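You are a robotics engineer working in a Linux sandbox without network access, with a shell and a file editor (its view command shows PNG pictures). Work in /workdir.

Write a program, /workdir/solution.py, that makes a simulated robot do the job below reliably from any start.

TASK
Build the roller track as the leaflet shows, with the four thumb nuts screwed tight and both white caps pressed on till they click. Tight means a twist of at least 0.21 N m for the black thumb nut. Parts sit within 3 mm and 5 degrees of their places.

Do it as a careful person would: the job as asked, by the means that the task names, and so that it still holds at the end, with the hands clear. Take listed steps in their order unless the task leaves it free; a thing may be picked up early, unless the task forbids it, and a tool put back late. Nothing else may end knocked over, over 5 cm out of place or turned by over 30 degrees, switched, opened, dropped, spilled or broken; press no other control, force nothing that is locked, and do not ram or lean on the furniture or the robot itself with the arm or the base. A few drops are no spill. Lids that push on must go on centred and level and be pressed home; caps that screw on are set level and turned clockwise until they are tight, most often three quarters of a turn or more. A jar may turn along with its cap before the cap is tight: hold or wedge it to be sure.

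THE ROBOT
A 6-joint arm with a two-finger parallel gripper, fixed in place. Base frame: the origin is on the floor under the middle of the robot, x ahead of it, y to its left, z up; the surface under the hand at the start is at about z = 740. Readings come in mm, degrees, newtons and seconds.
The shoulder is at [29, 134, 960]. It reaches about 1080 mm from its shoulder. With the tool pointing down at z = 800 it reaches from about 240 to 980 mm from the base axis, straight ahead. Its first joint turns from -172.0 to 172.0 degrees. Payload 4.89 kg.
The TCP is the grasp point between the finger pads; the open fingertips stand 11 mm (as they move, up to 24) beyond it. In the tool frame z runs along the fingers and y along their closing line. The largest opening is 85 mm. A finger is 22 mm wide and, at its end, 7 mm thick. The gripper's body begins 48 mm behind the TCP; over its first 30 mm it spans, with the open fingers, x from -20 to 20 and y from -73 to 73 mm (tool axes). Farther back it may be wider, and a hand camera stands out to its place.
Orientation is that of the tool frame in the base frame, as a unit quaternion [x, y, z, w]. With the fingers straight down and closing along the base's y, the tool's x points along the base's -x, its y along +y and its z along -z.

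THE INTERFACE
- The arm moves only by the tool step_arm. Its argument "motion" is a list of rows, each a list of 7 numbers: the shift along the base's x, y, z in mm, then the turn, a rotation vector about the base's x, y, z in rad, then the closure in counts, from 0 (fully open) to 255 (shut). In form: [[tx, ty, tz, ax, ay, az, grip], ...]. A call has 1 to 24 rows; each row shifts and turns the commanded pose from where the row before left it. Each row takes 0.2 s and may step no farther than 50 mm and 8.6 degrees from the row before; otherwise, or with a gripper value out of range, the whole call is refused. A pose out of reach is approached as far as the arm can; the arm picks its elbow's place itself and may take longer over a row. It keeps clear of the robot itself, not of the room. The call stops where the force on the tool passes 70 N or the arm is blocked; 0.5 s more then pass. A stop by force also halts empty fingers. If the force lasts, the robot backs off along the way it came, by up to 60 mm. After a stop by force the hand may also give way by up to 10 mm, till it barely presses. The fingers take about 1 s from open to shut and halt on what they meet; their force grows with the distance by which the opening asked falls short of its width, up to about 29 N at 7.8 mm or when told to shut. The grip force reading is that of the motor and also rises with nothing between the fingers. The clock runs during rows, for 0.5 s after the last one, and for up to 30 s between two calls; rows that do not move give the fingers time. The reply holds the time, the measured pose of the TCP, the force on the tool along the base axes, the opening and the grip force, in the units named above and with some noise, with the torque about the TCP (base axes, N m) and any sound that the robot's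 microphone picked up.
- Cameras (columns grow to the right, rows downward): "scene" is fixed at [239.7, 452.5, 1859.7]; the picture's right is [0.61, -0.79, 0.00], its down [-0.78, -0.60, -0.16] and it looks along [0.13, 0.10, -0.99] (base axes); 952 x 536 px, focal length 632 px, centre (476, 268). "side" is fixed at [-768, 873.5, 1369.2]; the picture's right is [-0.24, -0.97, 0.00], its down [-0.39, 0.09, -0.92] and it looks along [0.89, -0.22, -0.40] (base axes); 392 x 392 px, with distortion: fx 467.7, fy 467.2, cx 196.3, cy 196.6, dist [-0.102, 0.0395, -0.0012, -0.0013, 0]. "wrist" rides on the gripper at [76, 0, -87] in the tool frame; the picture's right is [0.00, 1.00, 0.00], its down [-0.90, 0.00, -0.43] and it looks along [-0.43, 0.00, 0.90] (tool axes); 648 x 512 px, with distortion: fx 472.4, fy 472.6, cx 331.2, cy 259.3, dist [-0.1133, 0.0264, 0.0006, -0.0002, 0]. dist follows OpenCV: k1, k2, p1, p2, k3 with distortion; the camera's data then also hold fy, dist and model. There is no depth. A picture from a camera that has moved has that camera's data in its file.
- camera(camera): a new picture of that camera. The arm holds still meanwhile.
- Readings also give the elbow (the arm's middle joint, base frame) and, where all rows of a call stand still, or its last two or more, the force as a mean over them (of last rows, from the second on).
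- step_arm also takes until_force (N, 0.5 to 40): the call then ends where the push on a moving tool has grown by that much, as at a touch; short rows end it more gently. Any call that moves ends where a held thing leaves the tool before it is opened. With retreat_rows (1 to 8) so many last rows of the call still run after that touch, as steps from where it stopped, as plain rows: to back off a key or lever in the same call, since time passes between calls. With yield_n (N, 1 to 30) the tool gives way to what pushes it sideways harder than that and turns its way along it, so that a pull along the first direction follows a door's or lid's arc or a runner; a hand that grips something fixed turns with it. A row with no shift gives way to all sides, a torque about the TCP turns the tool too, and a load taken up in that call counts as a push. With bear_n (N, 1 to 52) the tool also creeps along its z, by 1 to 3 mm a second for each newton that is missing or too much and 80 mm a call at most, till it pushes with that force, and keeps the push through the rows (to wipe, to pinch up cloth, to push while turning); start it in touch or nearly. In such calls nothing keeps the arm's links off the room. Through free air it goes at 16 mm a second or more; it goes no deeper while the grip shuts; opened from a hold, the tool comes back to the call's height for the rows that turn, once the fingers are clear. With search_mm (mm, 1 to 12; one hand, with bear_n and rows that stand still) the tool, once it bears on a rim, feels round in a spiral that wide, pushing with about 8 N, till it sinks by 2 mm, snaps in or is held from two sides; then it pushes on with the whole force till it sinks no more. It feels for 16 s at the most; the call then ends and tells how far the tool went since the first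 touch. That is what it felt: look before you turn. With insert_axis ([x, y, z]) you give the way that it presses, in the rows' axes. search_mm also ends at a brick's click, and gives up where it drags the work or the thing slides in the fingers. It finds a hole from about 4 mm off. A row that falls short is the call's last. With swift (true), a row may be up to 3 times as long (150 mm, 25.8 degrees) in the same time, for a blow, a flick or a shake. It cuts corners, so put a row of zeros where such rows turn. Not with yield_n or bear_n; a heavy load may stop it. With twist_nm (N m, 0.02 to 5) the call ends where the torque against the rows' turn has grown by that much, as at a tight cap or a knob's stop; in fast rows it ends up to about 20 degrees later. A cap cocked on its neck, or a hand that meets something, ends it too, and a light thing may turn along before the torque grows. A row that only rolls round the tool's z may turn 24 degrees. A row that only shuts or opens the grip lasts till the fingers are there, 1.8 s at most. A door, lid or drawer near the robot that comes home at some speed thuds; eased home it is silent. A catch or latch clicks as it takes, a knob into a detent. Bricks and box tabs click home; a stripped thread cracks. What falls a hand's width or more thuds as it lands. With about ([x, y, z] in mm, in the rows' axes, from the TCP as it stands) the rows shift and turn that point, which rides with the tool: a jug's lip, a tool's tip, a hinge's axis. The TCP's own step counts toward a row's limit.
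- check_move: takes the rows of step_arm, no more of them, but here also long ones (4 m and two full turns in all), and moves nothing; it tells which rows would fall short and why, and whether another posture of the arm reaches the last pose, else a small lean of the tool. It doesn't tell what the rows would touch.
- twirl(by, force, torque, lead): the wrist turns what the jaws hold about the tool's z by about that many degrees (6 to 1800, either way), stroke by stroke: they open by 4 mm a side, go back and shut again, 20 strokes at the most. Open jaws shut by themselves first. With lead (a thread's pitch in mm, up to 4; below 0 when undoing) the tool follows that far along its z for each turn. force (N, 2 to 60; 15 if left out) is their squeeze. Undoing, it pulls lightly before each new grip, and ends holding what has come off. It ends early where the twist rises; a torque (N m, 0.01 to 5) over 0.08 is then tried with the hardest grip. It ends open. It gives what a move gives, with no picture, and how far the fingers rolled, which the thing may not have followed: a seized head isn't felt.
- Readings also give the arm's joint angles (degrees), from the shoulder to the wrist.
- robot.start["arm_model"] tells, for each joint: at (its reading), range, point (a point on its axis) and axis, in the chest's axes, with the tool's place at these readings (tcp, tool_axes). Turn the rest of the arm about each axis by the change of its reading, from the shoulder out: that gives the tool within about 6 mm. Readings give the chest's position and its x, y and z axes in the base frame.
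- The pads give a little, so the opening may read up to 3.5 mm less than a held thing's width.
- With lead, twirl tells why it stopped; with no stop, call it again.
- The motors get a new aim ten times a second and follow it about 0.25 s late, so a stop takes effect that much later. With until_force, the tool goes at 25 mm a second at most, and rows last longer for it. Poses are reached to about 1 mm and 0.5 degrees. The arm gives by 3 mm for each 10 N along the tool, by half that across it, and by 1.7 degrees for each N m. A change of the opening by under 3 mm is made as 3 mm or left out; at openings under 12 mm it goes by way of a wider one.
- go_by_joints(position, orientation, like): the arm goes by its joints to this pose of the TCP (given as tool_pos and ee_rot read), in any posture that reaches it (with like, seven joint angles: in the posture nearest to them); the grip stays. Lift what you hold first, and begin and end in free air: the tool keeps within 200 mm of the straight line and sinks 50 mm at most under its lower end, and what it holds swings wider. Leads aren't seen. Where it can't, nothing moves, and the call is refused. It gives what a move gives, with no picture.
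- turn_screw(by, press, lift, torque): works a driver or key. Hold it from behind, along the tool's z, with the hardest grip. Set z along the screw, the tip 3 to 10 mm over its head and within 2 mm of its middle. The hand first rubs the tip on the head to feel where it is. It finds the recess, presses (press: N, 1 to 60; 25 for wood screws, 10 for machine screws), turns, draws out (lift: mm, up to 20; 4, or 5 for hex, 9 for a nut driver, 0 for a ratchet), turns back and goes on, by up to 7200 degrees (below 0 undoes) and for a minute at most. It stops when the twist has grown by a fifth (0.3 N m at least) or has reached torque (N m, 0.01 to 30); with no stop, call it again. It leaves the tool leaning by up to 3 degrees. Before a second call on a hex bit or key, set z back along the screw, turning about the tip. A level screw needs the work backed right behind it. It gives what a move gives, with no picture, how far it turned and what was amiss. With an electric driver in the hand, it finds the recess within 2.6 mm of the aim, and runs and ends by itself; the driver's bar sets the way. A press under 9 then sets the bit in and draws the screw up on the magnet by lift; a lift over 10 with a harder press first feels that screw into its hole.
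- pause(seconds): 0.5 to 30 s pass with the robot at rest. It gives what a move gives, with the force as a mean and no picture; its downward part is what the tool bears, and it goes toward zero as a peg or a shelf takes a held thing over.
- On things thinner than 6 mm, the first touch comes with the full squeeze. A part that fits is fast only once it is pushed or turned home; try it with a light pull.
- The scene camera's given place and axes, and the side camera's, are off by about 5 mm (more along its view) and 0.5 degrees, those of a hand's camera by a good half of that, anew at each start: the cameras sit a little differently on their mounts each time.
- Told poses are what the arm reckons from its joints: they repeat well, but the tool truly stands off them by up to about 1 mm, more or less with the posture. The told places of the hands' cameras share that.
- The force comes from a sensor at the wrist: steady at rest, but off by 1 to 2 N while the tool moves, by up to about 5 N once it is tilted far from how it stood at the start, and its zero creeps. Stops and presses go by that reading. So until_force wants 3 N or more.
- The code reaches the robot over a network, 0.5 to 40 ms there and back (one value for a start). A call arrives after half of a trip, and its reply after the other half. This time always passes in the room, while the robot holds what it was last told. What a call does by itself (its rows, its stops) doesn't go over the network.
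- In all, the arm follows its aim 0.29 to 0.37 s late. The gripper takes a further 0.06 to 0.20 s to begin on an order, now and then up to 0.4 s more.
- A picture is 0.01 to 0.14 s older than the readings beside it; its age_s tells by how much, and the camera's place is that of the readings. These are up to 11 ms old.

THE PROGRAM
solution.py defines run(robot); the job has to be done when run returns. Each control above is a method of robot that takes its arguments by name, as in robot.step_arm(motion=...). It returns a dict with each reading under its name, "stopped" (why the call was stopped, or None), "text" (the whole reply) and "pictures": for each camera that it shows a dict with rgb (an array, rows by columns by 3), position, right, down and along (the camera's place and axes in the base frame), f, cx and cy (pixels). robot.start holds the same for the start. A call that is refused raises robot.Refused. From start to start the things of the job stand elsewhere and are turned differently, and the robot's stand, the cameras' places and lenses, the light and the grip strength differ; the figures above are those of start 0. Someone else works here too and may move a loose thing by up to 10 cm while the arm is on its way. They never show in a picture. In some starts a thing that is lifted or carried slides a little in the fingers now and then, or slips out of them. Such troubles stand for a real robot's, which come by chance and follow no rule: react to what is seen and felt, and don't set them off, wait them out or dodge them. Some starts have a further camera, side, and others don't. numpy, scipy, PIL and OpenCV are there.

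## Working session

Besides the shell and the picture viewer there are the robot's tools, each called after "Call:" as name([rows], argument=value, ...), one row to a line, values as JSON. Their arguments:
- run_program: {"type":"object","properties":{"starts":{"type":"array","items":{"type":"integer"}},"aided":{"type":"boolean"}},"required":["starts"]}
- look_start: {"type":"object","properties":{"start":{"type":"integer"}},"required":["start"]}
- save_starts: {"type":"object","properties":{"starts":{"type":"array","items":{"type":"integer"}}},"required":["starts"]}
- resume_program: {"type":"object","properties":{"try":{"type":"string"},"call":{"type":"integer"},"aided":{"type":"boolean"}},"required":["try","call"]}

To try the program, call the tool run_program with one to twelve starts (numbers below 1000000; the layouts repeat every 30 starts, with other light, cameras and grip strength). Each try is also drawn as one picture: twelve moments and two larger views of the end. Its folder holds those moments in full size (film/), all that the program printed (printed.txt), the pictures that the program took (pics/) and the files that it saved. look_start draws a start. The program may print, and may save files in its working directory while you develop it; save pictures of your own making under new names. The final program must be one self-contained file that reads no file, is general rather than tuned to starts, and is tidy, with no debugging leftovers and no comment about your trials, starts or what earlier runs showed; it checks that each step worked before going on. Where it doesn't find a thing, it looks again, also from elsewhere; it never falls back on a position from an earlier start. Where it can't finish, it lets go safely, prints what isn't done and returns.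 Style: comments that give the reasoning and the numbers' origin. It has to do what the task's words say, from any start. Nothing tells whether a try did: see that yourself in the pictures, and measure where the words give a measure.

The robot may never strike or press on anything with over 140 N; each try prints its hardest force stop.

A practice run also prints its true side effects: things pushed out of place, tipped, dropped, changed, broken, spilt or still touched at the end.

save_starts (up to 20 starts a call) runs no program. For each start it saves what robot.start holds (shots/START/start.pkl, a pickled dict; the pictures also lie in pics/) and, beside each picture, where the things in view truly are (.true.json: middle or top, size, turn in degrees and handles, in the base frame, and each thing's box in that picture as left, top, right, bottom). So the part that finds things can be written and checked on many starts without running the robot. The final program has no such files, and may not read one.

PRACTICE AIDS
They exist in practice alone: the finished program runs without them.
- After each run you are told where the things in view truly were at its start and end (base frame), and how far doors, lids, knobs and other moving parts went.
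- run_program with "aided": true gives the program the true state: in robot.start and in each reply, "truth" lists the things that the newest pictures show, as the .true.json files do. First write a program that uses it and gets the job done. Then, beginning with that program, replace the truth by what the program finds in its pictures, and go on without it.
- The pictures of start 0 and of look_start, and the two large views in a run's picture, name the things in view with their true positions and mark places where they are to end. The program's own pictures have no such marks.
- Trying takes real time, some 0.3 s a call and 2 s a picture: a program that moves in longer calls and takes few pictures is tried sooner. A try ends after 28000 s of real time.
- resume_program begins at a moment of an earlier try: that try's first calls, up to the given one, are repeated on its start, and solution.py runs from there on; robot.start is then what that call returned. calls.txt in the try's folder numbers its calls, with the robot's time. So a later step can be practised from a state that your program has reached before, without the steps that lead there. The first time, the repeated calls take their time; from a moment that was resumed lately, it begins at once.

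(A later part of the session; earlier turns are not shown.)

Call:
run_program(starts=[213,214,217,207,224,216,243,210,219,226,231,230])

```text
start 213: the program ran to its end; ended at 1834 s after 800 calls; force stops 0; side effects: none; picture: runs/038_start213/film.png
truly, at the start (base frame, mm): notched rail middle [377.0, 688.0, 764.0], turned -135.0 degrees; guide bar middle [235.0, 895.0, 749.0], turned -143.0 degrees; notched rail middle [338.0, 727.0, 764.0], turned 45.0 degrees; guide bar middle [244.0, 774.0, 760.0], turned 41.0 degrees; track roller middle [651.0, 220.0, 766.0], turned 45.0 degrees; track roller middle [690.0, 259.0, 766.0], turned 45.0 degrees; track roller middle [729.0, 298.0, 766.0], turned 45.0 degrees; track roller middle [768.0, 337.0, 766.0], turned 45.0 degrees; track roller middle [807.0, 375.0, 766.0], turned 45.0 degrees; track roller middle [846.0, 414.0, 766.0], turned 45.0 degrees; end stop middle [585.0, 325.0, 775.0], turned 119.0 degrees; black thumb nut middle [361.0, 467.0, 760.0], turned -169.0 degrees; black thumb nut middle [326.0, 549.0, 760.0], turned -24.0 degrees; black thumb nut middle [499.0, 307.0, 755.0], turned 135.0 degrees; black thumb nut middle [426.0, 452.0, 760.0], turned 32.0 degrees; pin cap middle [435.0, 397.0, 760.0], turned 93.0 degrees
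truly, at the end (base frame, mm): notched rail middle [633.0, 631.0, 778.0], turned -45.0 degrees; guide bar middle [513.0, 511.0, 798.0], turned 135.0 degrees; notched rail middle [512.0, 510.0, 778.0], turned 135.0 degrees; guide bar middle [632.0, 631.0, 798.0], turned -45.0 degrees; track roller middle [494.0, 650.0, 782.0], turned 135.0 degrees; track roller middle [526.0, 619.0, 782.0], turned 135.0 degrees; track roller middle [557.0, 586.0, 782.0], turned 135.0 degrees; track roller middle [589.0, 554.0, 782.0], turned 135.0 degrees; track roller middle [620.0, 522.0, 782.0], turned 135.0 degrees; track roller middle [652.0, 491.0, 782.0], turned 135.0 degrees; end stop middle [672.0, 472.0, 789.0], turned 135.0 degrees; black thumb nut middle [413.0, 610.0, 814.0], turned -40.0 degrees; black thumb nut middle [731.0, 532.0, 814.0], turned 84.0 degrees; black thumb nut middle [533.0, 730.0, 814.0], turned -127.0 degrees; black thumb nut middle [611.0, 412.0, 814.0], turned 140.0 degrees; pin cap middle [691.0, 492.0, 821.0], turned 98.0 degrees
near guide bar: the part has slipped out of the fingers
The roller track is built.

start 214: the program ran to its end; ended at 1669 s after 735 calls; force stops 0; side effects: none; picture: runs/038_start214/film.png
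truly, at the start (base frame, mm): notched rail middle [342.0, 653.0, 764.0], turned -135.0 degrees; guide bar middle [160.0, 800.0, 755.0], turned -127.0 degrees; notched rail middle [286.0, 704.0, 764.0], turned -144.0 degrees; guide bar middle [235.0, 757.0, 760.0], turned -132.0 degrees; track roller middle [616.0, 185.0, 766.0], turned 45.0 degrees; track roller middle [655.0, 223.0, 766.0], turned 45.0 degrees; track roller middle [694.0, 262.0, 766.0], turned 45.0 degrees; track roller middle [733.0, 301.0, 766.0], turned 45.0 degrees; track roller middle [771.0, 340.0, 766.0], turned 45.0 degrees; track roller middle [810.0, 379.0, 766.0], turned 45.0 degrees; end stop middle [540.0, 284.0, 775.0], turned -45.0 degrees; black thumb nut middle [378.0, 438.0, 760.0], turned -126.0 degrees; black thumb nut middle [389.0, 369.0, 760.0], turned -174.0 degrees; black thumb nut middle [262.0, 508.0, 760.0], turned 133.0 degrees; black thumb nut middle [419.0, 467.0, 760.0], turned 32.0 degrees; pin cap middle [631.0, 377.0, 760.0], turned 57.0 degrees
truly, at the end (base frame, mm): notched rail middle [597.0, 596.0, 778.0], turned -45.0 degrees; guide bar middle [477.0, 476.0, 798.0], turned 135.0 degrees; notched rail middle [476.0, 476.0, 778.0], turned 135.0 degrees; guide bar middle [597.0, 596.0, 798.0], turned 135.0 degrees; track roller middle [458.0, 616.0, 782.0], turned 135.0 degrees; track roller middle [489.0, 584.0, 782.0], turned 135.0 degrees; track roller middle [520.0, 552.0, 782.0], turned 135.0 degrees; track roller middle [554.0, 521.0, 782.0], turned 135.0 degrees; track roller middle [585.0, 489.0, 782.0], turned 135.0 degrees; track roller middle [616.0, 456.0, 782.0], turned 135.0 degrees; end stop middle [636.0, 437.0, 789.0], turned -45.0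 degrees; black thumb nut middle [575.0, 377.0, 814.0], turned -19.0 degrees; black thumb nut middle [377.0, 575.0, 814.0], turned -27.0 degrees; black thumb nut middle [695.0, 497.0, 814.0], turned -128.0 degrees; black thumb nut middle [497.0, 695.0, 814.0], turned 162.0 degrees; pin cap middle [615.0, 417.0, 821.0], turned 133.0 degrees
The roller track is built.

start 217: the program ran to its end; ended at 1941 s after 903 calls; force stops 0; side effects: none; picture: runs/038_start217/film.png
truly, at the start (base frame, mm): notched rail middle [377.0, 759.0, 764.0], turned -135.0 degrees; guide bar middle [303.0, 840.0, 760.0], turned 45.0 degrees; notched rail middle [338.0, 798.0, 764.0], turned 45.0 degrees; guide bar middle [315.0, 900.0, 760.0], turned 46.0 degrees; track roller middle [651.0, 291.0, 766.0], turned 45.0 degrees; track roller middle [690.0, 330.0, 766.0], turned 45.0 degrees; track roller middle [729.0, 368.0, 766.0], turned 45.0 degrees; track roller middle [768.0, 407.0, 766.0], turned 45.0 degrees; track roller middle [807.0, 446.0, 766.0], turned 45.0 degrees; track roller middle [846.0, 485.0, 766.0], turned 45.0 degrees; end stop middle [547.0, 462.0, 775.0], turned 45.0 degrees; black thumb nut middle [358.0, 610.0, 760.0], turned 97.0 degrees; black thumb nut middle [389.0, 540.0, 760.0], turned -115.0 degrees; black thumb nut middle [309.0, 574.0, 754.0], turned 116.0 degrees; black thumb nut middle [448.0, 570.0, 760.0], turned 148.0 degrees; pin cap middle [436.0, 511.0, 760.0], turned -38.0 degrees
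truly, at the end (base frame, mm): notched rail middle [632.0, 702.0, 778.0], turned -45.0 degrees; guide bar middle [631.0, 702.0, 798.0], turned -45.0 degrees; notched rail middle [512.0, 582.0, 778.0], turned 135.0 degrees; guide bar middle [512.0, 582.0, 798.0], turned -45.0 degrees; track roller middle [492.0, 721.0, 782.0], turned 135.0 degrees; track roller middle [524.0, 690.0, 782.0], turned 135.0 degrees; track roller middle [556.0, 658.0, 782.0], turned 135.0 degrees; track roller middle [588.0, 626.0, 782.0], turned 135.0 degrees; track roller middle [619.0, 594.0, 782.0], turned 135.0 degrees; track roller middle [651.0, 562.0, 782.0], turned 135.0 degrees; end stop middle [671.0, 543.0, 789.0], turned 135.0 degrees; black thumb nut middle [610.0, 483.0, 814.0], turned -160.0 degrees; black thumb nut middle [412.0, 681.0, 814.0], turned 27.0 degrees; black thumb nut middle [533.0, 801.0, 814.0], turned 160.0 degrees; black thumb nut middle [730.0, 603.0, 814.0], turned -96.0 degrees; pin cap middle [690.0, 562.0, 821.0], turned -53.0 degrees
thumb nut 1: the fingers did not get round the thumb nut
The roller track is built.

start 207: the program ran to its end; ended at 1819 s after 803 calls; force stops 0; side effects: none; picture: runs/038_start207/film.png
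truly, at the start (base frame, mm): notched rail middle [252.0, 631.0, 764.0], turned 45.0 degrees; guide bar middle [197.0, 734.0, 760.0], turned 45.0 degrees; notched rail middle [232.0, 692.0, 764.0], turned 45.0 degrees; guide bar middle [158.0, 773.0, 760.0], turned 45.0 degrees; track roller middle [545.0, 185.0, 766.0], turned 45.0 degrees; track roller middle [584.0, 223.0, 766.0], turned 45.0 degrees; track roller middle [623.0, 262.0, 766.0], turned 45.0 degrees; track roller middle [662.0, 301.0, 766.0], turned 45.0 degrees; track roller middle [701.0, 340.0, 766.0], turned 45.0 degrees; track roller middle [740.0, 379.0, 766.0], turned 45.0 degrees; end stop middle [436.0, 363.0, 775.0], turned 42.0 degrees; black thumb nut middle [313.0, 351.0, 750.0], turned 53.0 degrees; black thumb nut middle [211.0, 503.0, 760.0], turned 92.0 degrees; black thumb nut middle [285.0, 418.0, 760.0], turned -52.0 degrees; black thumb nut middle [358.0, 429.0, 760.0], turned 20.0 degrees; pin cap middle [470.0, 275.0, 760.0], turned 58.0 degrees
truly, at the end (base frame, mm): notched rail middle [526.0, 597.0, 778.0], turned -45.0 degrees; guide bar middle [526.0, 597.0, 798.0], turned -45.0 degrees; notched rail middle [406.0, 476.0, 778.0], turned 135.0 degrees; guide bar middle [405.0, 476.0, 798.0], turned -45.0 degrees; track roller middle [387.0, 617.0, 782.0], turned 135.0 degrees; track roller middle [419.0, 585.0, 782.0], turned 135.0 degrees; track roller middle [451.0, 553.0, 782.0], turned 135.0 degrees; track roller middle [482.0, 522.0, 782.0], turned 135.0 degrees; track roller middle [515.0, 489.0, 782.0], turned 135.0 degrees; track roller middle [546.0, 458.0, 782.0], turned 135.0 degrees; end stop middle [565.0, 437.0, 789.0], turned 135.0 degrees; black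 thumb nut middle [427.0, 695.0, 814.0], turned -165.0 degrees; black thumb nut middle [625.0, 497.0, 814.0], turned -170.0 degrees; black thumb nut middle [306.0, 575.0, 814.0], turned 80.0 degrees; black thumb nut middle [504.0, 377.0, 814.0], turned 135.0 degrees; pin cap middle [584.0, 457.0, 821.0], turned 66.0 degrees
The roller track is built.

start 224: the program ran to its end; ended at 1801 s after 811 calls; force stops 0; side effects: none; picture: runs/038_start224/film.png
truly, at the start (base frame, mm): notched rail middle [306.0, 759.0, 764.0], turned -135.0 degrees; guide bar middle [232.0, 840.0, 760.0], turned 45.0 degrees; notched rail middle [267.0, 798.0, 764.0], turned 45.0 degrees; guide bar middle [117.0, 869.0, 760.0], turned -151.0 degrees; track roller middle [581.0, 291.0, 766.0], turned 45.0 degrees; track roller middle [619.0, 330.0, 766.0], turned 45.0 degrees; track roller middle [658.0, 368.0, 766.0], turned 45.0 degrees; track roller middle [697.0, 407.0, 766.0], turned 45.0 degrees; track roller middle [736.0, 446.0, 766.0], turned 45.0 degrees; track roller middle [775.0, 485.0, 766.0], turned 45.0 degrees; end stop middle [440.0, 470.0, 775.0], turned 164.0 degrees; black thumb nut middle [272.0, 635.0, 760.0], turned -59.0 degrees; black thumb nut middle [224.0, 602.0, 760.0], turned 39.0 degrees; black thumb nut middle [416.0, 535.0, 760.0], turned 70.0 degrees; black thumb nut middle [338.0, 513.0, 760.0], turned 87.0 degrees; pin cap middle [573.0, 461.0, 760.0], turned -14.0 degrees
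truly, at the end (base frame, mm): notched rail middle [562.0, 702.0, 778.0], turned -45.0 degrees; guide bar middle [561.0, 703.0, 798.0], turned 135.0 degrees; notched rail middle [442.0, 582.0, 778.0], turned 135.0 degrees; guide bar middle [440.0, 583.0, 798.0], turned -45.0 degrees; track roller middle [422.0, 722.0, 782.0], turned 135.0 degrees; track roller middle [454.0, 690.0, 782.0], turned 135.0 degrees; track roller middle [485.0, 658.0, 782.0], turned 135.0 degrees; track roller middle [518.0, 626.0, 782.0], turned 135.0 degrees; track roller middle [549.0, 594.0, 782.0], turned 135.0 degrees; track roller middle [581.0, 562.0, 782.0], turned 135.0 degrees; end stop middle [600.0, 543.0, 789.0], turned 134.0 degrees; black thumb nut middle [660.0, 603.0, 814.0], turned 43.0 degrees; black thumb nut middle [540.0, 483.0, 814.0], turned 146.0 degrees; black thumb nut middle [462.0, 801.0, 814.0], turned -104.0 degrees; black thumb nut middle [342.0, 681.0, 814.0], turned -136.0 degrees; pin cap middle [580.0, 523.0, 821.0], turned -128.0 degrees
near cap: the cap is no longer where it was
The roller track is built.

start 216: the program ran to its end; ended at 1878 s after 856 calls; force stops 0; side effects: none; picture: runs/038_start216/film.png
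truly, at the start (base frame, mm): notched rail middle [412.0, 794.0, 764.0], turned -135.0 degrees; guide bar middle [332.0, 861.0, 760.0], turned -140.0 degrees; notched rail middle [373.0, 833.0, 764.0], turned 45.0 degrees; guide bar middle [278.0, 983.0, 748.0], turned 45.0 degrees; track roller middle [687.0, 326.0, 766.0], turned 45.0 degrees; track roller middle [726.0, 365.0, 766.0], turned 45.0 degrees; track roller middle [764.0, 404.0, 766.0], turned 45.0 degrees; track roller middle [803.0, 443.0, 766.0], turned 45.0 degrees; track roller middle [842.0, 482.0, 766.0], turned 45.0 degrees; track roller middle [881.0, 520.0, 766.0], turned 45.0 degrees; end stop middle [582.0, 497.0, 775.0], turned 45.0 degrees; black thumb nut middle [433.0, 585.0, 760.0], turned -114.0 degrees; black thumb nut middle [487.0, 483.0, 760.0], turned -151.0 degrees; black thumb nut middle [556.0, 451.0, 760.0], turned -37.0 degrees; black thumb nut middle [349.0, 653.0, 760.0], turned 166.0 degrees; pin cap middle [433.0, 663.0, 760.0], turned 158.0 degrees
truly, at the end (base frame, mm): notched rail middle [667.0, 737.0, 778.0], turned -45.0 degrees; guide bar middle [667.0, 737.0, 798.0], turned 135.0 degrees; notched rail middle [547.0, 616.0, 778.0], turned 135.0 degrees; guide bar middle [547.0, 617.0, 798.0], turned -45.0 degrees; track roller middle [528.0, 756.0, 782.0], turned 135.0 degrees; track roller middle [559.0, 724.0, 782.0], turned 135.0 degrees; track roller middle [591.0, 692.0, 782.0], turned 135.0 degrees; track roller middle [622.0, 660.0, 782.0], turned 135.0 degrees; track roller middle [654.0, 628.0, 782.0], turned 135.0 degrees; track roller middle [685.0, 596.0, 782.0], turned 135.0 degrees; end stop middle [706.0, 577.0, 789.0], turned 135.0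 degrees; black thumb nut middle [766.0, 638.0, 814.0], turned -82.0 degrees; black thumb nut middle [448.0, 716.0, 814.0], turned -17.0 degrees; black thumb nut middle [645.0, 518.0, 814.0], turned 92.0 degrees; black thumb nut middle [568.0, 836.0, 814.0], turned -170.0 degrees; pin cap middle [686.0, 558.0, 821.0], turned 138.0 degrees
The roller track is built.

start 243: the program ran to its end; ended at 1867 s after 839 calls; force stops 0; side effects: none; picture: runs/038_start243/film.png
truly, at the start (base frame, mm): notched rail middle [377.0, 688.0, 764.0], turned -135.0 degrees; guide bar middle [235.0, 895.0, 749.0], turned -143.0 degrees; notched rail middle [338.0, 727.0, 764.0], turned 45.0 degrees; guide bar middle [244.0, 774.0, 760.0], turned 41.0 degrees; track roller middle [651.0, 220.0, 766.0], turned 45.0 degrees; track roller middle [690.0, 259.0, 766.0], turned 45.0 degrees; track roller middle [729.0, 298.0, 766.0], turned 45.0 degrees; track roller middle [768.0, 337.0, 766.0], turned 45.0 degrees; track roller middle [807.0, 375.0, 766.0], turned 45.0 degrees; track roller middle [846.0, 414.0, 766.0], turned 45.0 degrees; end stop middle [585.0, 325.0, 775.0], turned 119.0 degrees; black thumb nut middle [361.0, 467.0, 760.0], turned -169.0 degrees; black thumb nut middle [326.0, 549.0, 760.0], turned -24.0 degrees; black thumb nut middle [499.0, 307.0, 755.0], turned 135.0 degrees; black thumb nut middle [426.0, 452.0, 760.0], turned 32.0 degrees; pin cap middle [435.0, 397.0, 760.0], turned 93.0 degrees
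truly, at the end (base frame, mm): notched rail middle [632.0, 631.0, 778.0], turned -45.0 degrees; guide bar middle [511.0, 511.0, 798.0], turned 135.0 degrees; notched rail middle [512.0, 511.0, 778.0], turned 135.0 degrees; guide bar middle [632.0, 631.0, 798.0], turned -45.0 degrees; track roller middle [492.0, 650.0, 782.0], turned 135.0 degrees; track roller middle [525.0, 619.0, 782.0], turned 135.0 degrees; track roller middle [556.0, 587.0, 782.0], turned 135.0 degrees; track roller middle [588.0, 555.0, 782.0], turned 135.0 degrees; track roller middle [619.0, 523.0, 782.0], turned 135.0 degrees; track roller middle [652.0, 492.0, 782.0], turned 135.0 degrees; end stop middle [671.0, 472.0, 789.0], turned 135.0 degrees; black thumb nut middle [412.0, 610.0, 814.0], turned -38.0 degrees; black thumb nut middle [731.0, 532.0, 814.0], turned 88.0 degrees; black thumb nut middle [533.0, 730.0, 814.0], turned -109.0 degrees; black thumb nut middle [610.0, 412.0, 814.0], turned 138.0 degrees; pin cap middle [690.0, 492.0, 821.0], turned 99.0 degrees
near rail: the rail is no longer where it was
The roller track is built.

start 210: the program ran to its end; ended at 1693 s after 759 calls; force stops 0; side effects: none; picture: runs/038_start210/film.png
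truly, at the start (base frame, mm): notched rail middle [306.0, 688.0, 764.0], turned -135.0 degrees; guide bar middle [191.0, 731.0, 760.0], turned -136.0 degrees; notched rail middle [267.0, 727.0, 764.0], turned 45.0 degrees; guide bar middle [207.0, 868.0, 760.0], turned -147.0 degrees; track roller middle [581.0, 220.0, 766.0], turned 45.0 degrees; track roller middle [619.0, 259.0, 766.0], turned 45.0 degrees; track roller middle [658.0, 298.0, 766.0], turned 45.0 degrees; track roller middle [697.0, 337.0, 766.0], turned 45.0 degrees; track roller middle [736.0, 375.0, 766.0], turned 45.0 degrees; track roller middle [775.0, 414.0, 766.0], turned 45.0 degrees; end stop middle [438.0, 448.0, 775.0], turned -147.0 degrees; black thumb nut middle [290.0, 441.0, 755.0], turned -51.0 degrees; black thumb nut middle [330.0, 515.0, 760.0], turned -28.0 degrees; black thumb nut middle [244.0, 521.0, 760.0], turned -172.0 degrees; black thumb nut middle [374.0, 436.0, 760.0], turned -45.0 degrees; pin cap middle [491.0, 286.0, 760.0], turned 89.0 degrees
truly, at the end (base frame, mm): notched rail middle [560.0, 631.0, 778.0], turned -45.0 degrees; guide bar middle [561.0, 631.0, 798.0], turned 135.0 degrees; notched rail middle [440.0, 511.0, 778.0], turned 135.0 degrees; guide bar middle [441.0, 511.0, 798.0], turned 135.0 degrees; track roller middle [421.0, 651.0, 782.0], turned 135.0 degrees; track roller middle [452.0, 619.0, 782.0], turned 135.0 degrees; track roller middle [484.0, 586.0, 782.0], turned 135.0 degrees; track roller middle [516.0, 555.0, 782.0], turned 135.0 degrees; track roller middle [548.0, 524.0, 782.0], turned 135.0 degrees; track roller middle [580.0, 492.0, 782.0], turned 135.0 degrees; end stop middle [600.0, 473.0, 789.0], turned 135.0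 degrees; black thumb nut middle [461.0, 730.0, 814.0], turned 125.0 degrees; black thumb nut middle [659.0, 532.0, 814.0], turned 87.0 degrees; black thumb nut middle [539.0, 412.0, 814.0], turned -77.0 degrees; black thumb nut middle [341.0, 610.0, 814.0], turned 89.0 degrees; pin cap middle [580.0, 452.0, 821.0], turned 119.0 degrees
The roller track is built.

start 219: the program ran to its end; ended at 1979 s after 918 calls; force stops 0; side effects: none; picture: runs/038_start219/film.png
truly, at the start (base frame, mm): notched rail middle [483.0, 723.0, 764.0], turned -135.0 degrees; guide bar middle [342.0, 874.0, 760.0], turned -135.0 degrees; notched rail middle [444.0, 762.0, 764.0], turned 45.0 degrees; guide bar middle [442.0, 852.0, 760.0], turned 39.0 degrees; track roller middle [757.0, 255.0, 766.0], turned 45.0 degrees; track roller middle [796.0, 294.0, 766.0], turned 45.0 degrees; track roller middle [835.0, 333.0, 766.0], turned 45.0 degrees; track roller middle [874.0, 372.0, 766.0], turned 45.0 degrees; track roller middle [913.0, 411.0, 766.0], turned 45.0 degrees; track roller middle [952.0, 450.0, 766.0], turned 45.0 degrees; end stop middle [653.0, 426.0, 775.0], turned 45.0 degrees; black thumb nut middle [482.0, 587.0, 760.0], turned 87.0 degrees; black thumb nut middle [494.0, 453.0, 755.0], turned 137.0 degrees; black thumb nut middle [518.0, 434.0, 753.0], turned 138.0 degrees; black thumb nut middle [565.0, 513.0, 760.0], turned -1.0 degrees; pin cap middle [586.0, 436.0, 760.0], turned 50.0 degrees
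truly, at the end (base frame, mm): notched rail middle [738.0, 667.0, 778.0], turned -45.0 degrees; guide bar middle [738.0, 667.0, 798.0], turned 135.0 degrees; notched rail middle [617.0, 546.0, 778.0], turned 135.0 degrees; guide bar middle [617.0, 547.0, 798.0], turned -45.0 degrees; track roller middle [599.0, 687.0, 782.0], turned 135.0 degrees; track roller middle [631.0, 656.0, 782.0], turned 135.0 degrees; track roller middle [663.0, 624.0, 782.0], turned 135.0 degrees; track roller middle [694.0, 591.0, 782.0], turned 135.0 degrees; track roller middle [726.0, 560.0, 782.0], turned 135.0 degrees; track roller middle [758.0, 528.0, 782.0], turned 135.0 degrees; end stop middle [777.0, 508.0, 789.0], turned 135.0 degrees; black thumb nut middle [716.0, 447.0, 814.0], turned -164.0 degrees; black thumb nut middle [837.0, 567.0, 814.0], turned 141.0 degrees; black thumb nut middle [639.0, 766.0, 814.0], turned 176.0 degrees; black thumb nut middle [519.0, 646.0, 814.0], turned 145.0 degrees; pin cap middle [757.0, 488.0, 821.0], turned 58.0 degrees
The roller track is built.

start 226: the program ran to its end; ended at 1855 s after 840 calls; force stops 0; side effects: none; picture: runs/038_start226/film.png
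truly, at the start (base frame, mm): notched rail middle [271.0, 723.0, 764.0], turned -135.0 degrees; guide bar middle [73.0, 871.0, 749.0], turned -129.0 degrees; notched rail middle [232.0, 762.0, 764.0], turned 45.0 degrees; guide bar middle [145.0, 786.0, 760.0], turned -117.0 degrees; track roller middle [545.0, 255.0, 766.0], turned 45.0 degrees; track roller middle [584.0, 294.0, 766.0], turned 45.0 degrees; track roller middle [623.0, 333.0, 766.0], turned 45.0 degrees; track roller middle [662.0, 372.0, 766.0], turned 45.0 degrees; track roller middle [701.0, 411.0, 766.0], turned 45.0 degrees; track roller middle [740.0, 450.0, 766.0], turned 45.0 degrees; end stop middle [441.0, 426.0, 775.0], turned 45.0 degrees; black thumb nut middle [276.0, 583.0, 760.0], turned -136.0 degrees; black thumb nut middle [255.0, 524.0, 760.0], turned 80.0 degrees; black thumb nut middle [373.0, 486.0, 760.0], turned -124.0 degrees; black thumb nut middle [203.0, 555.0, 760.0], turned 109.0 degrees; pin cap middle [518.0, 402.0, 760.0], turned -126.0 degrees
truly, at the end (base frame, mm): notched rail middle [526.0, 667.0, 778.0], turned -45.0 degrees; guide bar middle [405.0, 547.0, 798.0], turned -45.0 degrees; notched rail middle [405.0, 547.0, 778.0], turned 135.0 degrees; guide bar middle [525.0, 667.0, 798.0], turned -45.0 degrees; track roller middle [387.0, 688.0, 782.0], turned 135.0 degrees; track roller middle [417.0, 654.0, 782.0], turned 135.0 degrees; track roller middle [450.0, 623.0, 782.0], turned 135.0 degrees; track roller middle [482.0, 591.0, 782.0], turned 135.0 degrees; track roller middle [514.0, 560.0, 782.0], turned 135.0 degrees; track roller middle [545.0, 527.0, 782.0], turned 135.0 degrees; end stop middle [564.0, 509.0, 789.0], turned 135.0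 degrees; black thumb nut middle [427.0, 766.0, 814.0], turned -13.0 degrees; black thumb nut middle [306.0, 646.0, 814.0], turned -157.0 degrees; black thumb nut middle [624.0, 568.0, 814.0], turned -2.0 degrees; black thumb nut middle [504.0, 447.0, 814.0], turned -151.0 degrees; pin cap middle [544.0, 488.0, 821.0], turned -176.0 degrees
roller 3: the part has slipped out of the fingers
roller 4: the part has slipped out of the fingers
The roller track is built.

start 231: the program ran to its end; ended at 2024 s after 951 calls; force stops 0; side effects: none; picture: runs/038_start231/film.png
truly, at the start (base frame, mm): notched rail middle [306.0, 759.0, 764.0], turned -135.0 degrees; guide bar middle [232.0, 840.0, 760.0], turned 45.0 degrees; notched rail middle [267.0, 798.0, 764.0], turned 45.0 degrees; guide bar middle [161.0, 962.0, 757.0], turned 89.0 degrees; track roller middle [581.0, 291.0, 766.0], turned 45.0 degrees; track roller middle [619.0, 330.0, 766.0], turned 45.0 degrees; track roller middle [658.0, 368.0, 766.0], turned 45.0 degrees; track roller middle [697.0, 407.0, 766.0], turned 45.0 degrees; track roller middle [736.0, 446.0, 766.0], turned 45.0 degrees; track roller middle [775.0, 485.0, 766.0], turned 45.0 degrees; end stop middle [340.0, 585.0, 775.0], turned 72.0 degrees; black thumb nut middle [264.0, 645.0, 760.0], turned 39.0 degrees; black thumb nut middle [252.0, 554.0, 755.0], turned 137.0 degrees; black thumb nut middle [351.0, 486.0, 760.0], turned 26.0 degrees; black thumb nut middle [416.0, 508.0, 760.0], turned -134.0 degrees; pin cap middle [466.0, 408.0, 760.0], turned -105.0 degrees
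truly, at the end (base frame, mm): notched rail middle [562.0, 702.0, 778.0], turned -45.0 degrees; guide bar middle [562.0, 702.0, 798.0], turned 135.0 degrees; notched rail middle [442.0, 582.0, 778.0], turned 135.0 degrees; guide bar middle [440.0, 583.0, 798.0], turned 135.0 degrees; track roller middle [422.0, 722.0, 782.0], turned 135.0 degrees; track roller middle [454.0, 690.0, 782.0], turned 135.0 degrees; track roller middle [487.0, 659.0, 782.0], turned 135.0 degrees; track roller middle [517.0, 627.0, 782.0], turned 135.0 degrees; track roller middle [550.0, 595.0, 782.0], turned 135.0 degrees; track roller middle [581.0, 563.0, 782.0], turned 135.0 degrees; end stop middle [600.0, 543.0, 789.0], turned 135.0 degrees; black thumb nut middle [660.0, 603.0, 814.0], turned 149.0 degrees; black thumb nut middle [462.0, 801.0, 814.0], turned -163.0 degrees; black thumb nut middle [342.0, 681.0, 814.0], turned 160.0 degrees; black thumb nut middle [540.0, 483.0, 814.0], turned -21.0 degrees; pin cap middle [620.0, 563.0, 821.0], turned -103.0 degrees
roller 4: the part has slipped out of the fingers
near guide bar: the guide bar is not down in its place
near guide bar: the guide bar is not down in its place
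The roller track is built.

start 230: the program ran to its end; ended at 1673 s after 759 calls; force stops 0; side effects: none; picture: runs/038_start230/film.png
truly, at the start (base frame, mm): notched rail middle [412.0, 723.0, 764.0], turned -135.0 degrees; guide bar middle [338.0, 805.0, 760.0], turned 45.0 degrees; notched rail middle [373.0, 762.0, 764.0], turned 45.0 degrees; guide bar middle [247.0, 849.0, 760.0], turned 44.0 degrees; track roller middle [687.0, 255.0, 766.0], turned 45.0 degrees; track roller middle [726.0, 294.0, 766.0], turned 45.0 degrees; track roller middle [764.0, 333.0, 766.0], turned 45.0 degrees; track roller middle [803.0, 372.0, 766.0], turned 45.0 degrees; track roller middle [842.0, 411.0, 766.0], turned 45.0 degrees; track roller middle [881.0, 450.0, 766.0], turned 45.0 degrees; end stop middle [582.0, 426.0, 775.0], turned 45.0 degrees; black thumb nut middle [416.0, 522.0, 760.0], turned -22.0 degrees; black thumb nut middle [366.0, 561.0, 760.0], turned -119.0 degrees; black thumb nut middle [475.0, 540.0, 760.0], turned -45.0 degrees; black thumb nut middle [689.0, 421.0, 760.0], turned 134.0 degrees; pin cap middle [548.0, 356.0, 760.0], turned 117.0 degrees
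truly, at the end (base frame, mm): notched rail middle [668.0, 667.0, 778.0], turned -45.0 degrees; guide bar middle [668.0, 667.0, 798.0], turned -45.0 degrees; notched rail middle [547.0, 546.0, 778.0], turned 135.0 degrees; guide bar middle [547.0, 546.0, 798.0], turned -45.0 degrees; track roller middle [527.0, 686.0, 782.0], turned 135.0 degrees; track roller middle [559.0, 654.0, 782.0], turned 135.0 degrees; track roller middle [591.0, 623.0, 782.0], turned 135.0 degrees; track roller middle [623.0, 591.0, 782.0], turned 135.0 degrees; track roller middle [655.0, 559.0, 782.0], turned 135.0 degrees; track roller middle [687.0, 526.0, 782.0], turned 135.0 degrees; end stop middle [706.0, 507.0, 789.0], turned 135.0 degrees; black thumb nut middle [448.0, 646.0, 814.0], turned 108.0 degrees; black thumb nut middle [645.0, 448.0, 814.0], turned -11.0 degrees; black thumb nut middle [766.0, 568.0, 814.0], turned 72.0 degrees; black thumb nut middle [568.0, 766.0, 814.0], turned 138.0 degrees; pin cap middle [725.0, 527.0, 821.0], turned 132.0 degrees
The roller track is built.
```

```bash
cd /workdir; cat dev/caps.py; cat dev/farcap.py; python3 dev/caps.py 038; ls runs/038_start213 runs/038_start213/film
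```

```text
# For each try of a run: the stop in the picture taken with the last cap in hand, and in the last picture.
import sys,glob,cv2,numpy as np
ims=[]
for d in sorted(glob.glob(f'/workdir/runs/{sys.argv[1]}_start*')):
    fs=sorted(glob.glob(d+'/pics/*_wrist.png'),key=lambda f:int(f.split('/')[-1].split('_')[0]))
    pair=[]
    for f in fs[-2:]:
        im=cv2.imread(f)[::-1,::-1]; b,g,r=[im[...,i].astype(float)+5 for i in range(3)]
        m=((r/g>2)&(r/b>2)&(r>40)).astype(np.uint8)
        n,l,st,c=cv2.connectedComponentsWithStats(cv2.dilate(m,np.ones((41,41),np.uint8)))
        k=1+np.argmax(st[1:,4]) if n>1 else 0; cx,cy=st[k,0]+st[k,2]/2,st[k,1]+st[k,3]/2; h=max(st[k,2:4].max()/2,90)
        M=np.array([[80/h,0,80-80/h*cx],[0,80/h,80-80/h*cy]])
        pair.append(cv2.warpAffine((255*(im/255)**0.75).astype(np.uint8),M,(160,160),flags=cv2.INTER_AREA))
    o=np.hstack(pair); cv2.putText(o,d.split('start')[-1],(5,20),0,0.7,(0,255,255),2); ims.append(o)
while len(ims)%4: ims.append(ims[0]*0)
cv2.imwrite('/tmp/ends.png',np.vstack([np.hstack(ims[i:i+4]) for i in range(0,len(ims),4)]))
# farcap.py RUN start:x,y ... (the stop's true end place): crops at the stop in the last scene frame and late wrist pictures
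import sys; sys.path.insert(0,'/workdir/dev')
from util import *
def view(f,png=None,opening=None):
    p=json.load(open(f[:-4]+'.json')); p['rgb']=cv2.resize(cv2.imread(png or f),cv2.imread(f).shape[1::-1],interpolation=cv2.INTER_AREA)[...,::-1]; return View(p,opening)
def crop(v,P,half):
    c=v.project(P); h=half*v.f[0]/np.linalg.norm(P-v.pose.p); M=np.array([[80/h,0,80-80/h*c[0]],[0,80/h,80-80/h*c[1]]])
    return cv2.warpAffine((255*(v.rgb[...,::-1]/255)**0.75).astype(np.uint8),M,(160,160),flags=cv2.INTER_CUBIC)
ims=[]
for a in sys.argv[2:]:
    s,xy=a.split(':'); d=f'/workdir/runs/{sys.argv[1]}_start{s}'; P=np.array([*map(float,xy.split(',')),821]); far=P+[20,20,0]
    f=sorted(glob.glob(d+'/pics/*_scene.png'))[0]; last=sorted(glob.glob(d+'/film/*.png'))[-1]
    o=[crop(view(f,last),P,70)]
    fs=sorted(glob.glob(d+'/pics/*_wrist.png'),key=lambda f:int(f.split('/')[-1].split('_')[0]))[-6:]
    vs=[view(f,opening=85) for f in fs]; vs=[v for v in vs if sample(v.free,v.project(far)[None,None])[0,0]>0]
    o.append(crop(vs[-1],P,70) if vs else o[0]*0)
    o=np.hstack(o); cv2.putText(o,s,(5,20),0,0.7,(0,255,255),2); ims.append(o)
save('/tmp/ends.png',ims,3,flip=False)
runs/038_start213:
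calls.txt
film
film.png
pics
printed.txt
solution.py

runs/038_start213/film:
00_0s.png
01_39s.png
02_132s.png
03_229s.png
04_318s.png
05_448s.png
06_621s.png
07_856s.png
08_1126s.png
09_1393s.png
10_1633s.png
11_1834s.png
```

View /workdir/runs/038_start213/film.png

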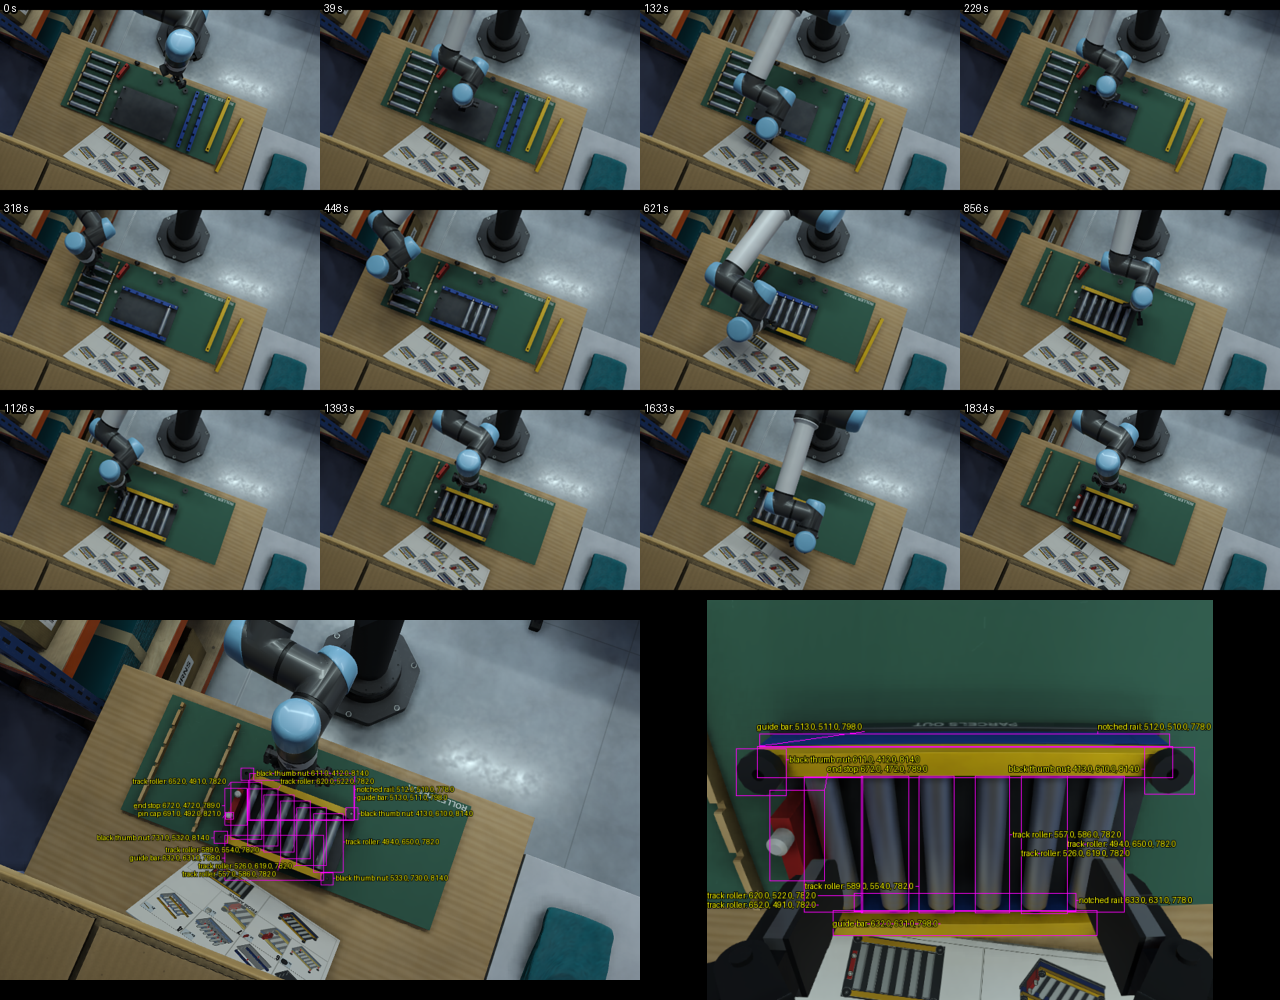

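View /tmp/ends.png

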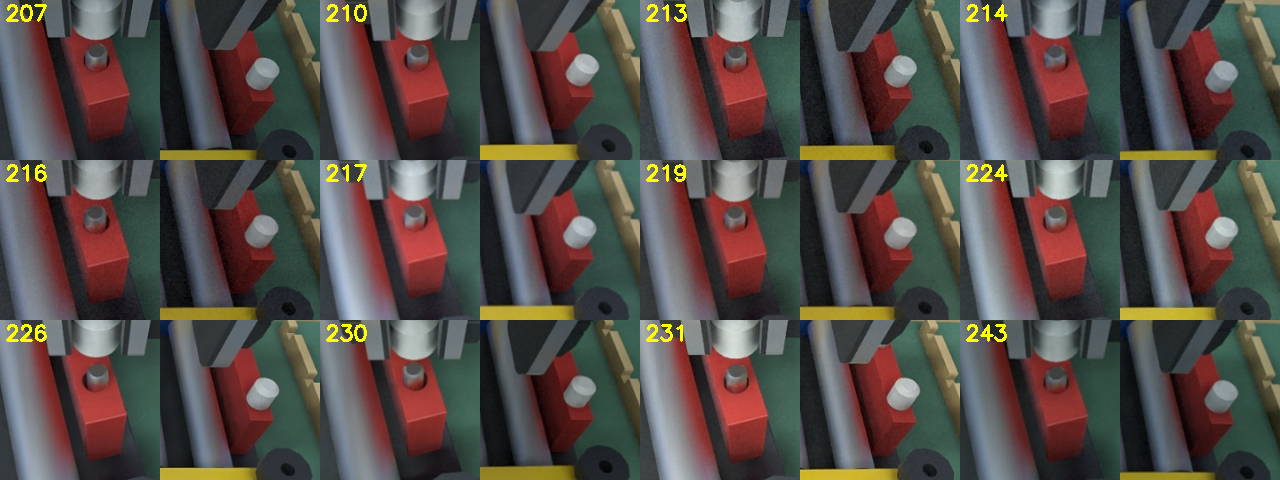

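```bash
cd /workdir; python3 dev/farcap.py 038 213:672,472 214:636,437 217:671,543 207:565,437 224:600,543 216:706,577 243:671,472 210:600,473 219:777,508 226:564,509 231:600,543 230:706,507; cat runs/038_start231/printed.txt; head -5 runs/038_start231/calls.txt | cut -c1-300
```

```text
roller 4: the part has slipped out of the fingers
near guide bar: the guide bar is not down in its place
near guide bar: the guide bar is not down in its place
The roller track is built.
1 4.2 s step_arm
2 4.2 s camera
3 6.3 s step_arm
4 6.3 s camera
5 8.4 s step_arm
```

View /tmp/ends.png

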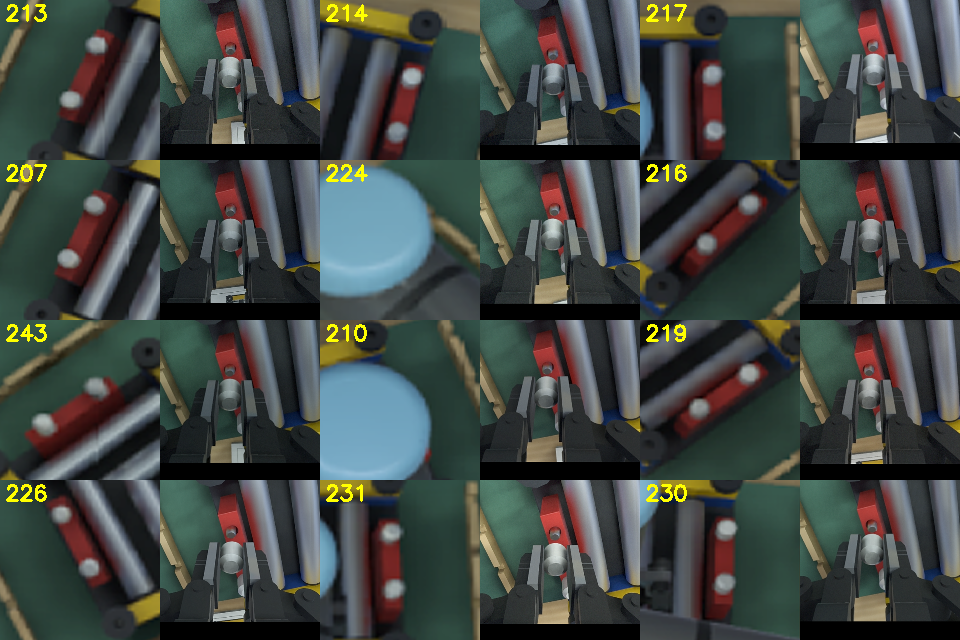

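```bash
cd /workdir; for s in 224 210; do ls runs/038_start$s/pics/*_wrist.png | tail -2; done; python3 dev/mont.py /tmp/m.png 2 1.0 $(ls runs/038_start224/pics/*_wrist.png | tail -2 | head -1) $(ls runs/038_start210/pics/*_wrist.png | tail -2 | head -1); cat dev/replay.py; cat dev/mont.py; ls runs/038_start231/pics | grep wrist.png | tr '\n' ' '
```

```text
runs/038_start224/pics/855_wrist.png
runs/038_start224/pics/869_wrist.png
runs/038_start210/pics/801_wrist.png
runs/038_start210/pics/815_wrist.png
"""Rebuilds a Job from the pictures of a finished try, for offline checks."""
import sys; sys.path.insert(0,'/workdir/dev')
from util import *
class Fake:
    Refused=Exception
    def __init__(s,start): s.start=start
def picture(run,n,cam='wrist'):
    f=f'/workdir/runs/{run}/pics/{n:03d}_{cam}'; p=json.load(open(f+'.json')); p['rgb']=cv2.imread(f+'.png')[...,::-1]; return p
def numbers(run): return sorted(int(f.split('/')[-1].split('_')[0]) for f in glob.glob(f'/workdir/runs/{run}/pics/*_wrist.png'))
def rebuild(run,mounted):
    s=int(run.split('start')[1]); job=Job(Fake(pickle.load(open(f'/workdir/shots/{s%30}/start.pkl','rb'))))
    sc=int(sorted(glob.glob(f'/workdir/runs/{run}/pics/*_scene.png'))[0].split('/')[-1].split('_')[0])
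    table=find_mat(View(picture(run,sc,'scene'))); ns=[n for n in numbers(run) if n>sc][:11]
    views=[View(picture(run,n),85.2) for n in ns]
    plate,job.mount,miss=calibrate(table,views,5); job.table=job.plate=plate; job.first=views
    for name,kind,where in job.steps()[:mounted]:
        part=Part(kind,plate@where); part.mounted=True; job.parts.append(part)
    job.view=lambda n,opening=85.2: View(picture(run,n),opening,job.mount)
    return job
import sys,pickle,cv2,numpy as np
# mont.py out cols scale files...
out,cols,sc=sys.argv[1],int(sys.argv[2]),float(sys.argv[3]); ims=[]
for f in sys.argv[4:]:
    im=pickle.load(open(f,'rb'))[0]['rgb'][...,::-1] if f.endswith('.pkl') else cv2.imread(f)
    if im.shape[:2]==(512,648): im=im[::-1,::-1]
    im=cv2.resize(np.ascontiguousarray(im),None,fx=sc,fy=sc,interpolation=cv2.INTER_CUBIC if sc>1 else cv2.INTER_AREA)
    if ims and im.shape!=ims[0].shape: im=cv2.resize(im,ims[0].shape[1::-1])
    cv2.putText(im,f.split('/')[-1],(5,20),0,0.6,(0,0,255),2); ims.append(im)
while len(ims)%cols: ims.append(ims[0]*0)
cv2.imwrite(out,np.vstack([np.hstack(ims[i:i+cols]) for i in range(0,len(ims),cols)]))
000_wrist.png 002_wrist.png 005_wrist.png 007_wrist.png 009_wrist.png 012_wrist.png 014_wrist.png 018_wrist.png 020_wrist.png 023_wrist.png 025_wrist.png 028_wrist.png 038_wrist.png 041_wrist.png 043_wrist.png 047_wrist.png 050_wrist.png 060_wrist.png 062_wrist.png 064_wrist.png 076_wrist.png 078_wrist.png 082_wrist.png 086_wrist.png 088_wrist.png 090_wrist.png 094_wrist.png 097_wrist.png 1010_wrist.png 106_wrist.png 118_wrist.png 120_wrist.png 124_wrist.png 127_wrist.png 130_wrist.png 132_wrist.png 134_wrist.png 143_wrist.png 153_wrist.png 155_wrist.png 157_wrist.png 160_wrist.png 162_wrist.png 164_wrist.png 173_wrist.png 183_wrist.png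 185_wrist.png 187_wrist.png 189_wrist.png 191_wrist.png 193_wrist.png 202_wrist.png 212_wrist.png 214_wrist.png 216_wrist.png 218_wrist.png 220_wrist.png 223_wrist.png 235_wrist.png 238_wrist.png 240_wrist.png 243_wrist.png 245_wrist.png 247_wrist.png 249_wrist.png 251_wrist.png 253_wrist.png 256_wrist.png 258_wrist.png 260_wrist.png 268_wrist.png 278_wrist.png 280_wrist.png 282_wrist.png 284_wrist.png 286_wrist.png 289_wrist.png 297_wrist.png 307_wrist.png 309_wrist.png 311_wrist.png 313_wrist.png 315_wrist.png 317_wrist.png 326_wrist.png 335_wrist.png 337_wrist.png 339_wrist.png 341_wrist.png 343_wrist.png 346_wrist.png 354_wrist.png 356_wrist.png 368_wrist.png 370_wrist.png 372_wrist.png 374_wrist.png 376_wrist.png 378_wrist.png 387_wrist.png 389_wrist.png 398_wrist.png 400_wrist.png 409_wrist.png 411_wrist.png 421_wrist.png 423_wrist.png 432_wrist.png 434_wrist.png 446_wrist.png 448_wrist.png 450_wrist.png 452_wrist.png 454_wrist.png 463_wrist.png 465_wrist.png 475_wrist.png 477_wrist.png 486_wrist.png 488_wrist.png 500_wrist.png 502_wrist.png 504_wrist.png 506_wrist.png 508_wrist.png 517_wrist.png 519_wrist.png 528_wrist.png 530_wrist.png 540_wrist.png 542_wrist.png 544_wrist.png 546_wrist.png 548_wrist.png 550_wrist.png 552_wrist.png 554_wrist.png 556_wrist.png 558_wrist.png 560_wrist.png 562_wrist.png 565_wrist.png 574_wrist.png 645_wrist.png 647_wrist.png 649_wrist.png 651_wrist.png 653_wrist.png 663_wrist.png 726_wrist.png 728_wrist.png 730_wrist.png 732_wrist.png 734_wrist.png 744_wrist.png 806_wrist.png 808_wrist.png 810_wrist.png 812_wrist.png 814_wrist.png 822_wrist.png 824_wrist.png 834_wrist.png 836_wrist.png 838_wrist.png 840_wrist.png 849_wrist.png 916_wrist.png 918_wrist.png 920_wrist.png 922_wrist.png 924_wrist.png 932_wrist.png 942_wrist.png 944_wrist.png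 947_wrist.png 949_wrist.png 951_wrist.png 953_wrist.png 955_wrist.png 957_wrist.png 965_wrist.png 979_wrist.png 981_wrist.png 983_wrist.png 985_wrist.png 987_wrist.png 995_wrist.png 
```

View /tmp/m.png

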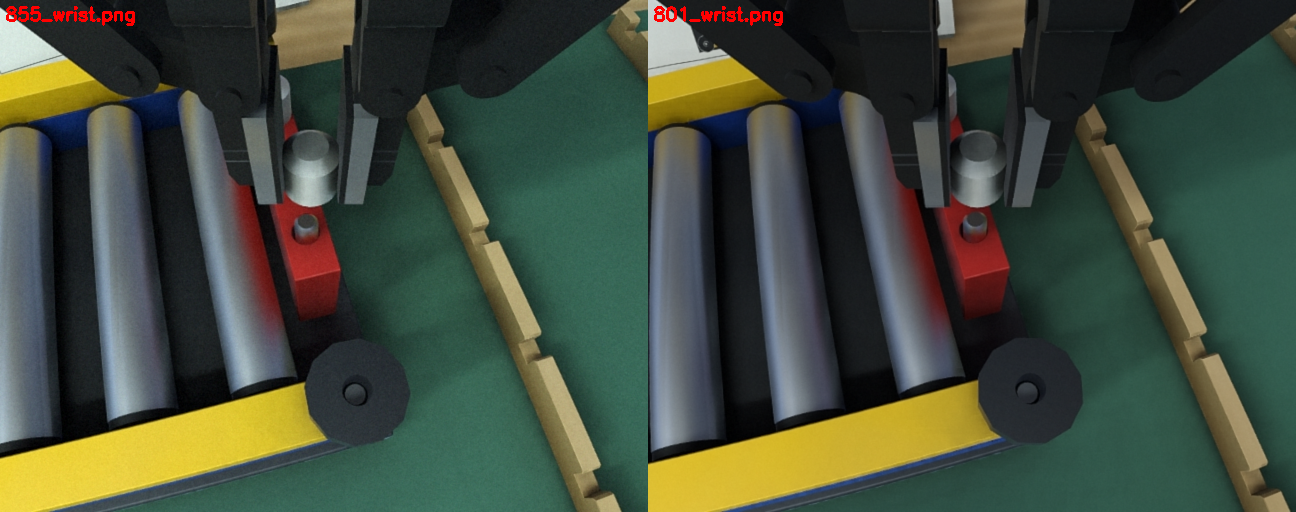

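```bash
cd /workdir; P=runs/038_start231/pics; python3 dev/mont.py /tmp/m.png 4 0.5 $(for n in 376 378 387 389 398 400 409 411 421 423 432 434 446 450 452 454 463 465 475 477 486 488 500 502 504 506 508 517 519 528 530 540; do echo $P/${n}_wrist.png; done)
```

```text
(no output)
```

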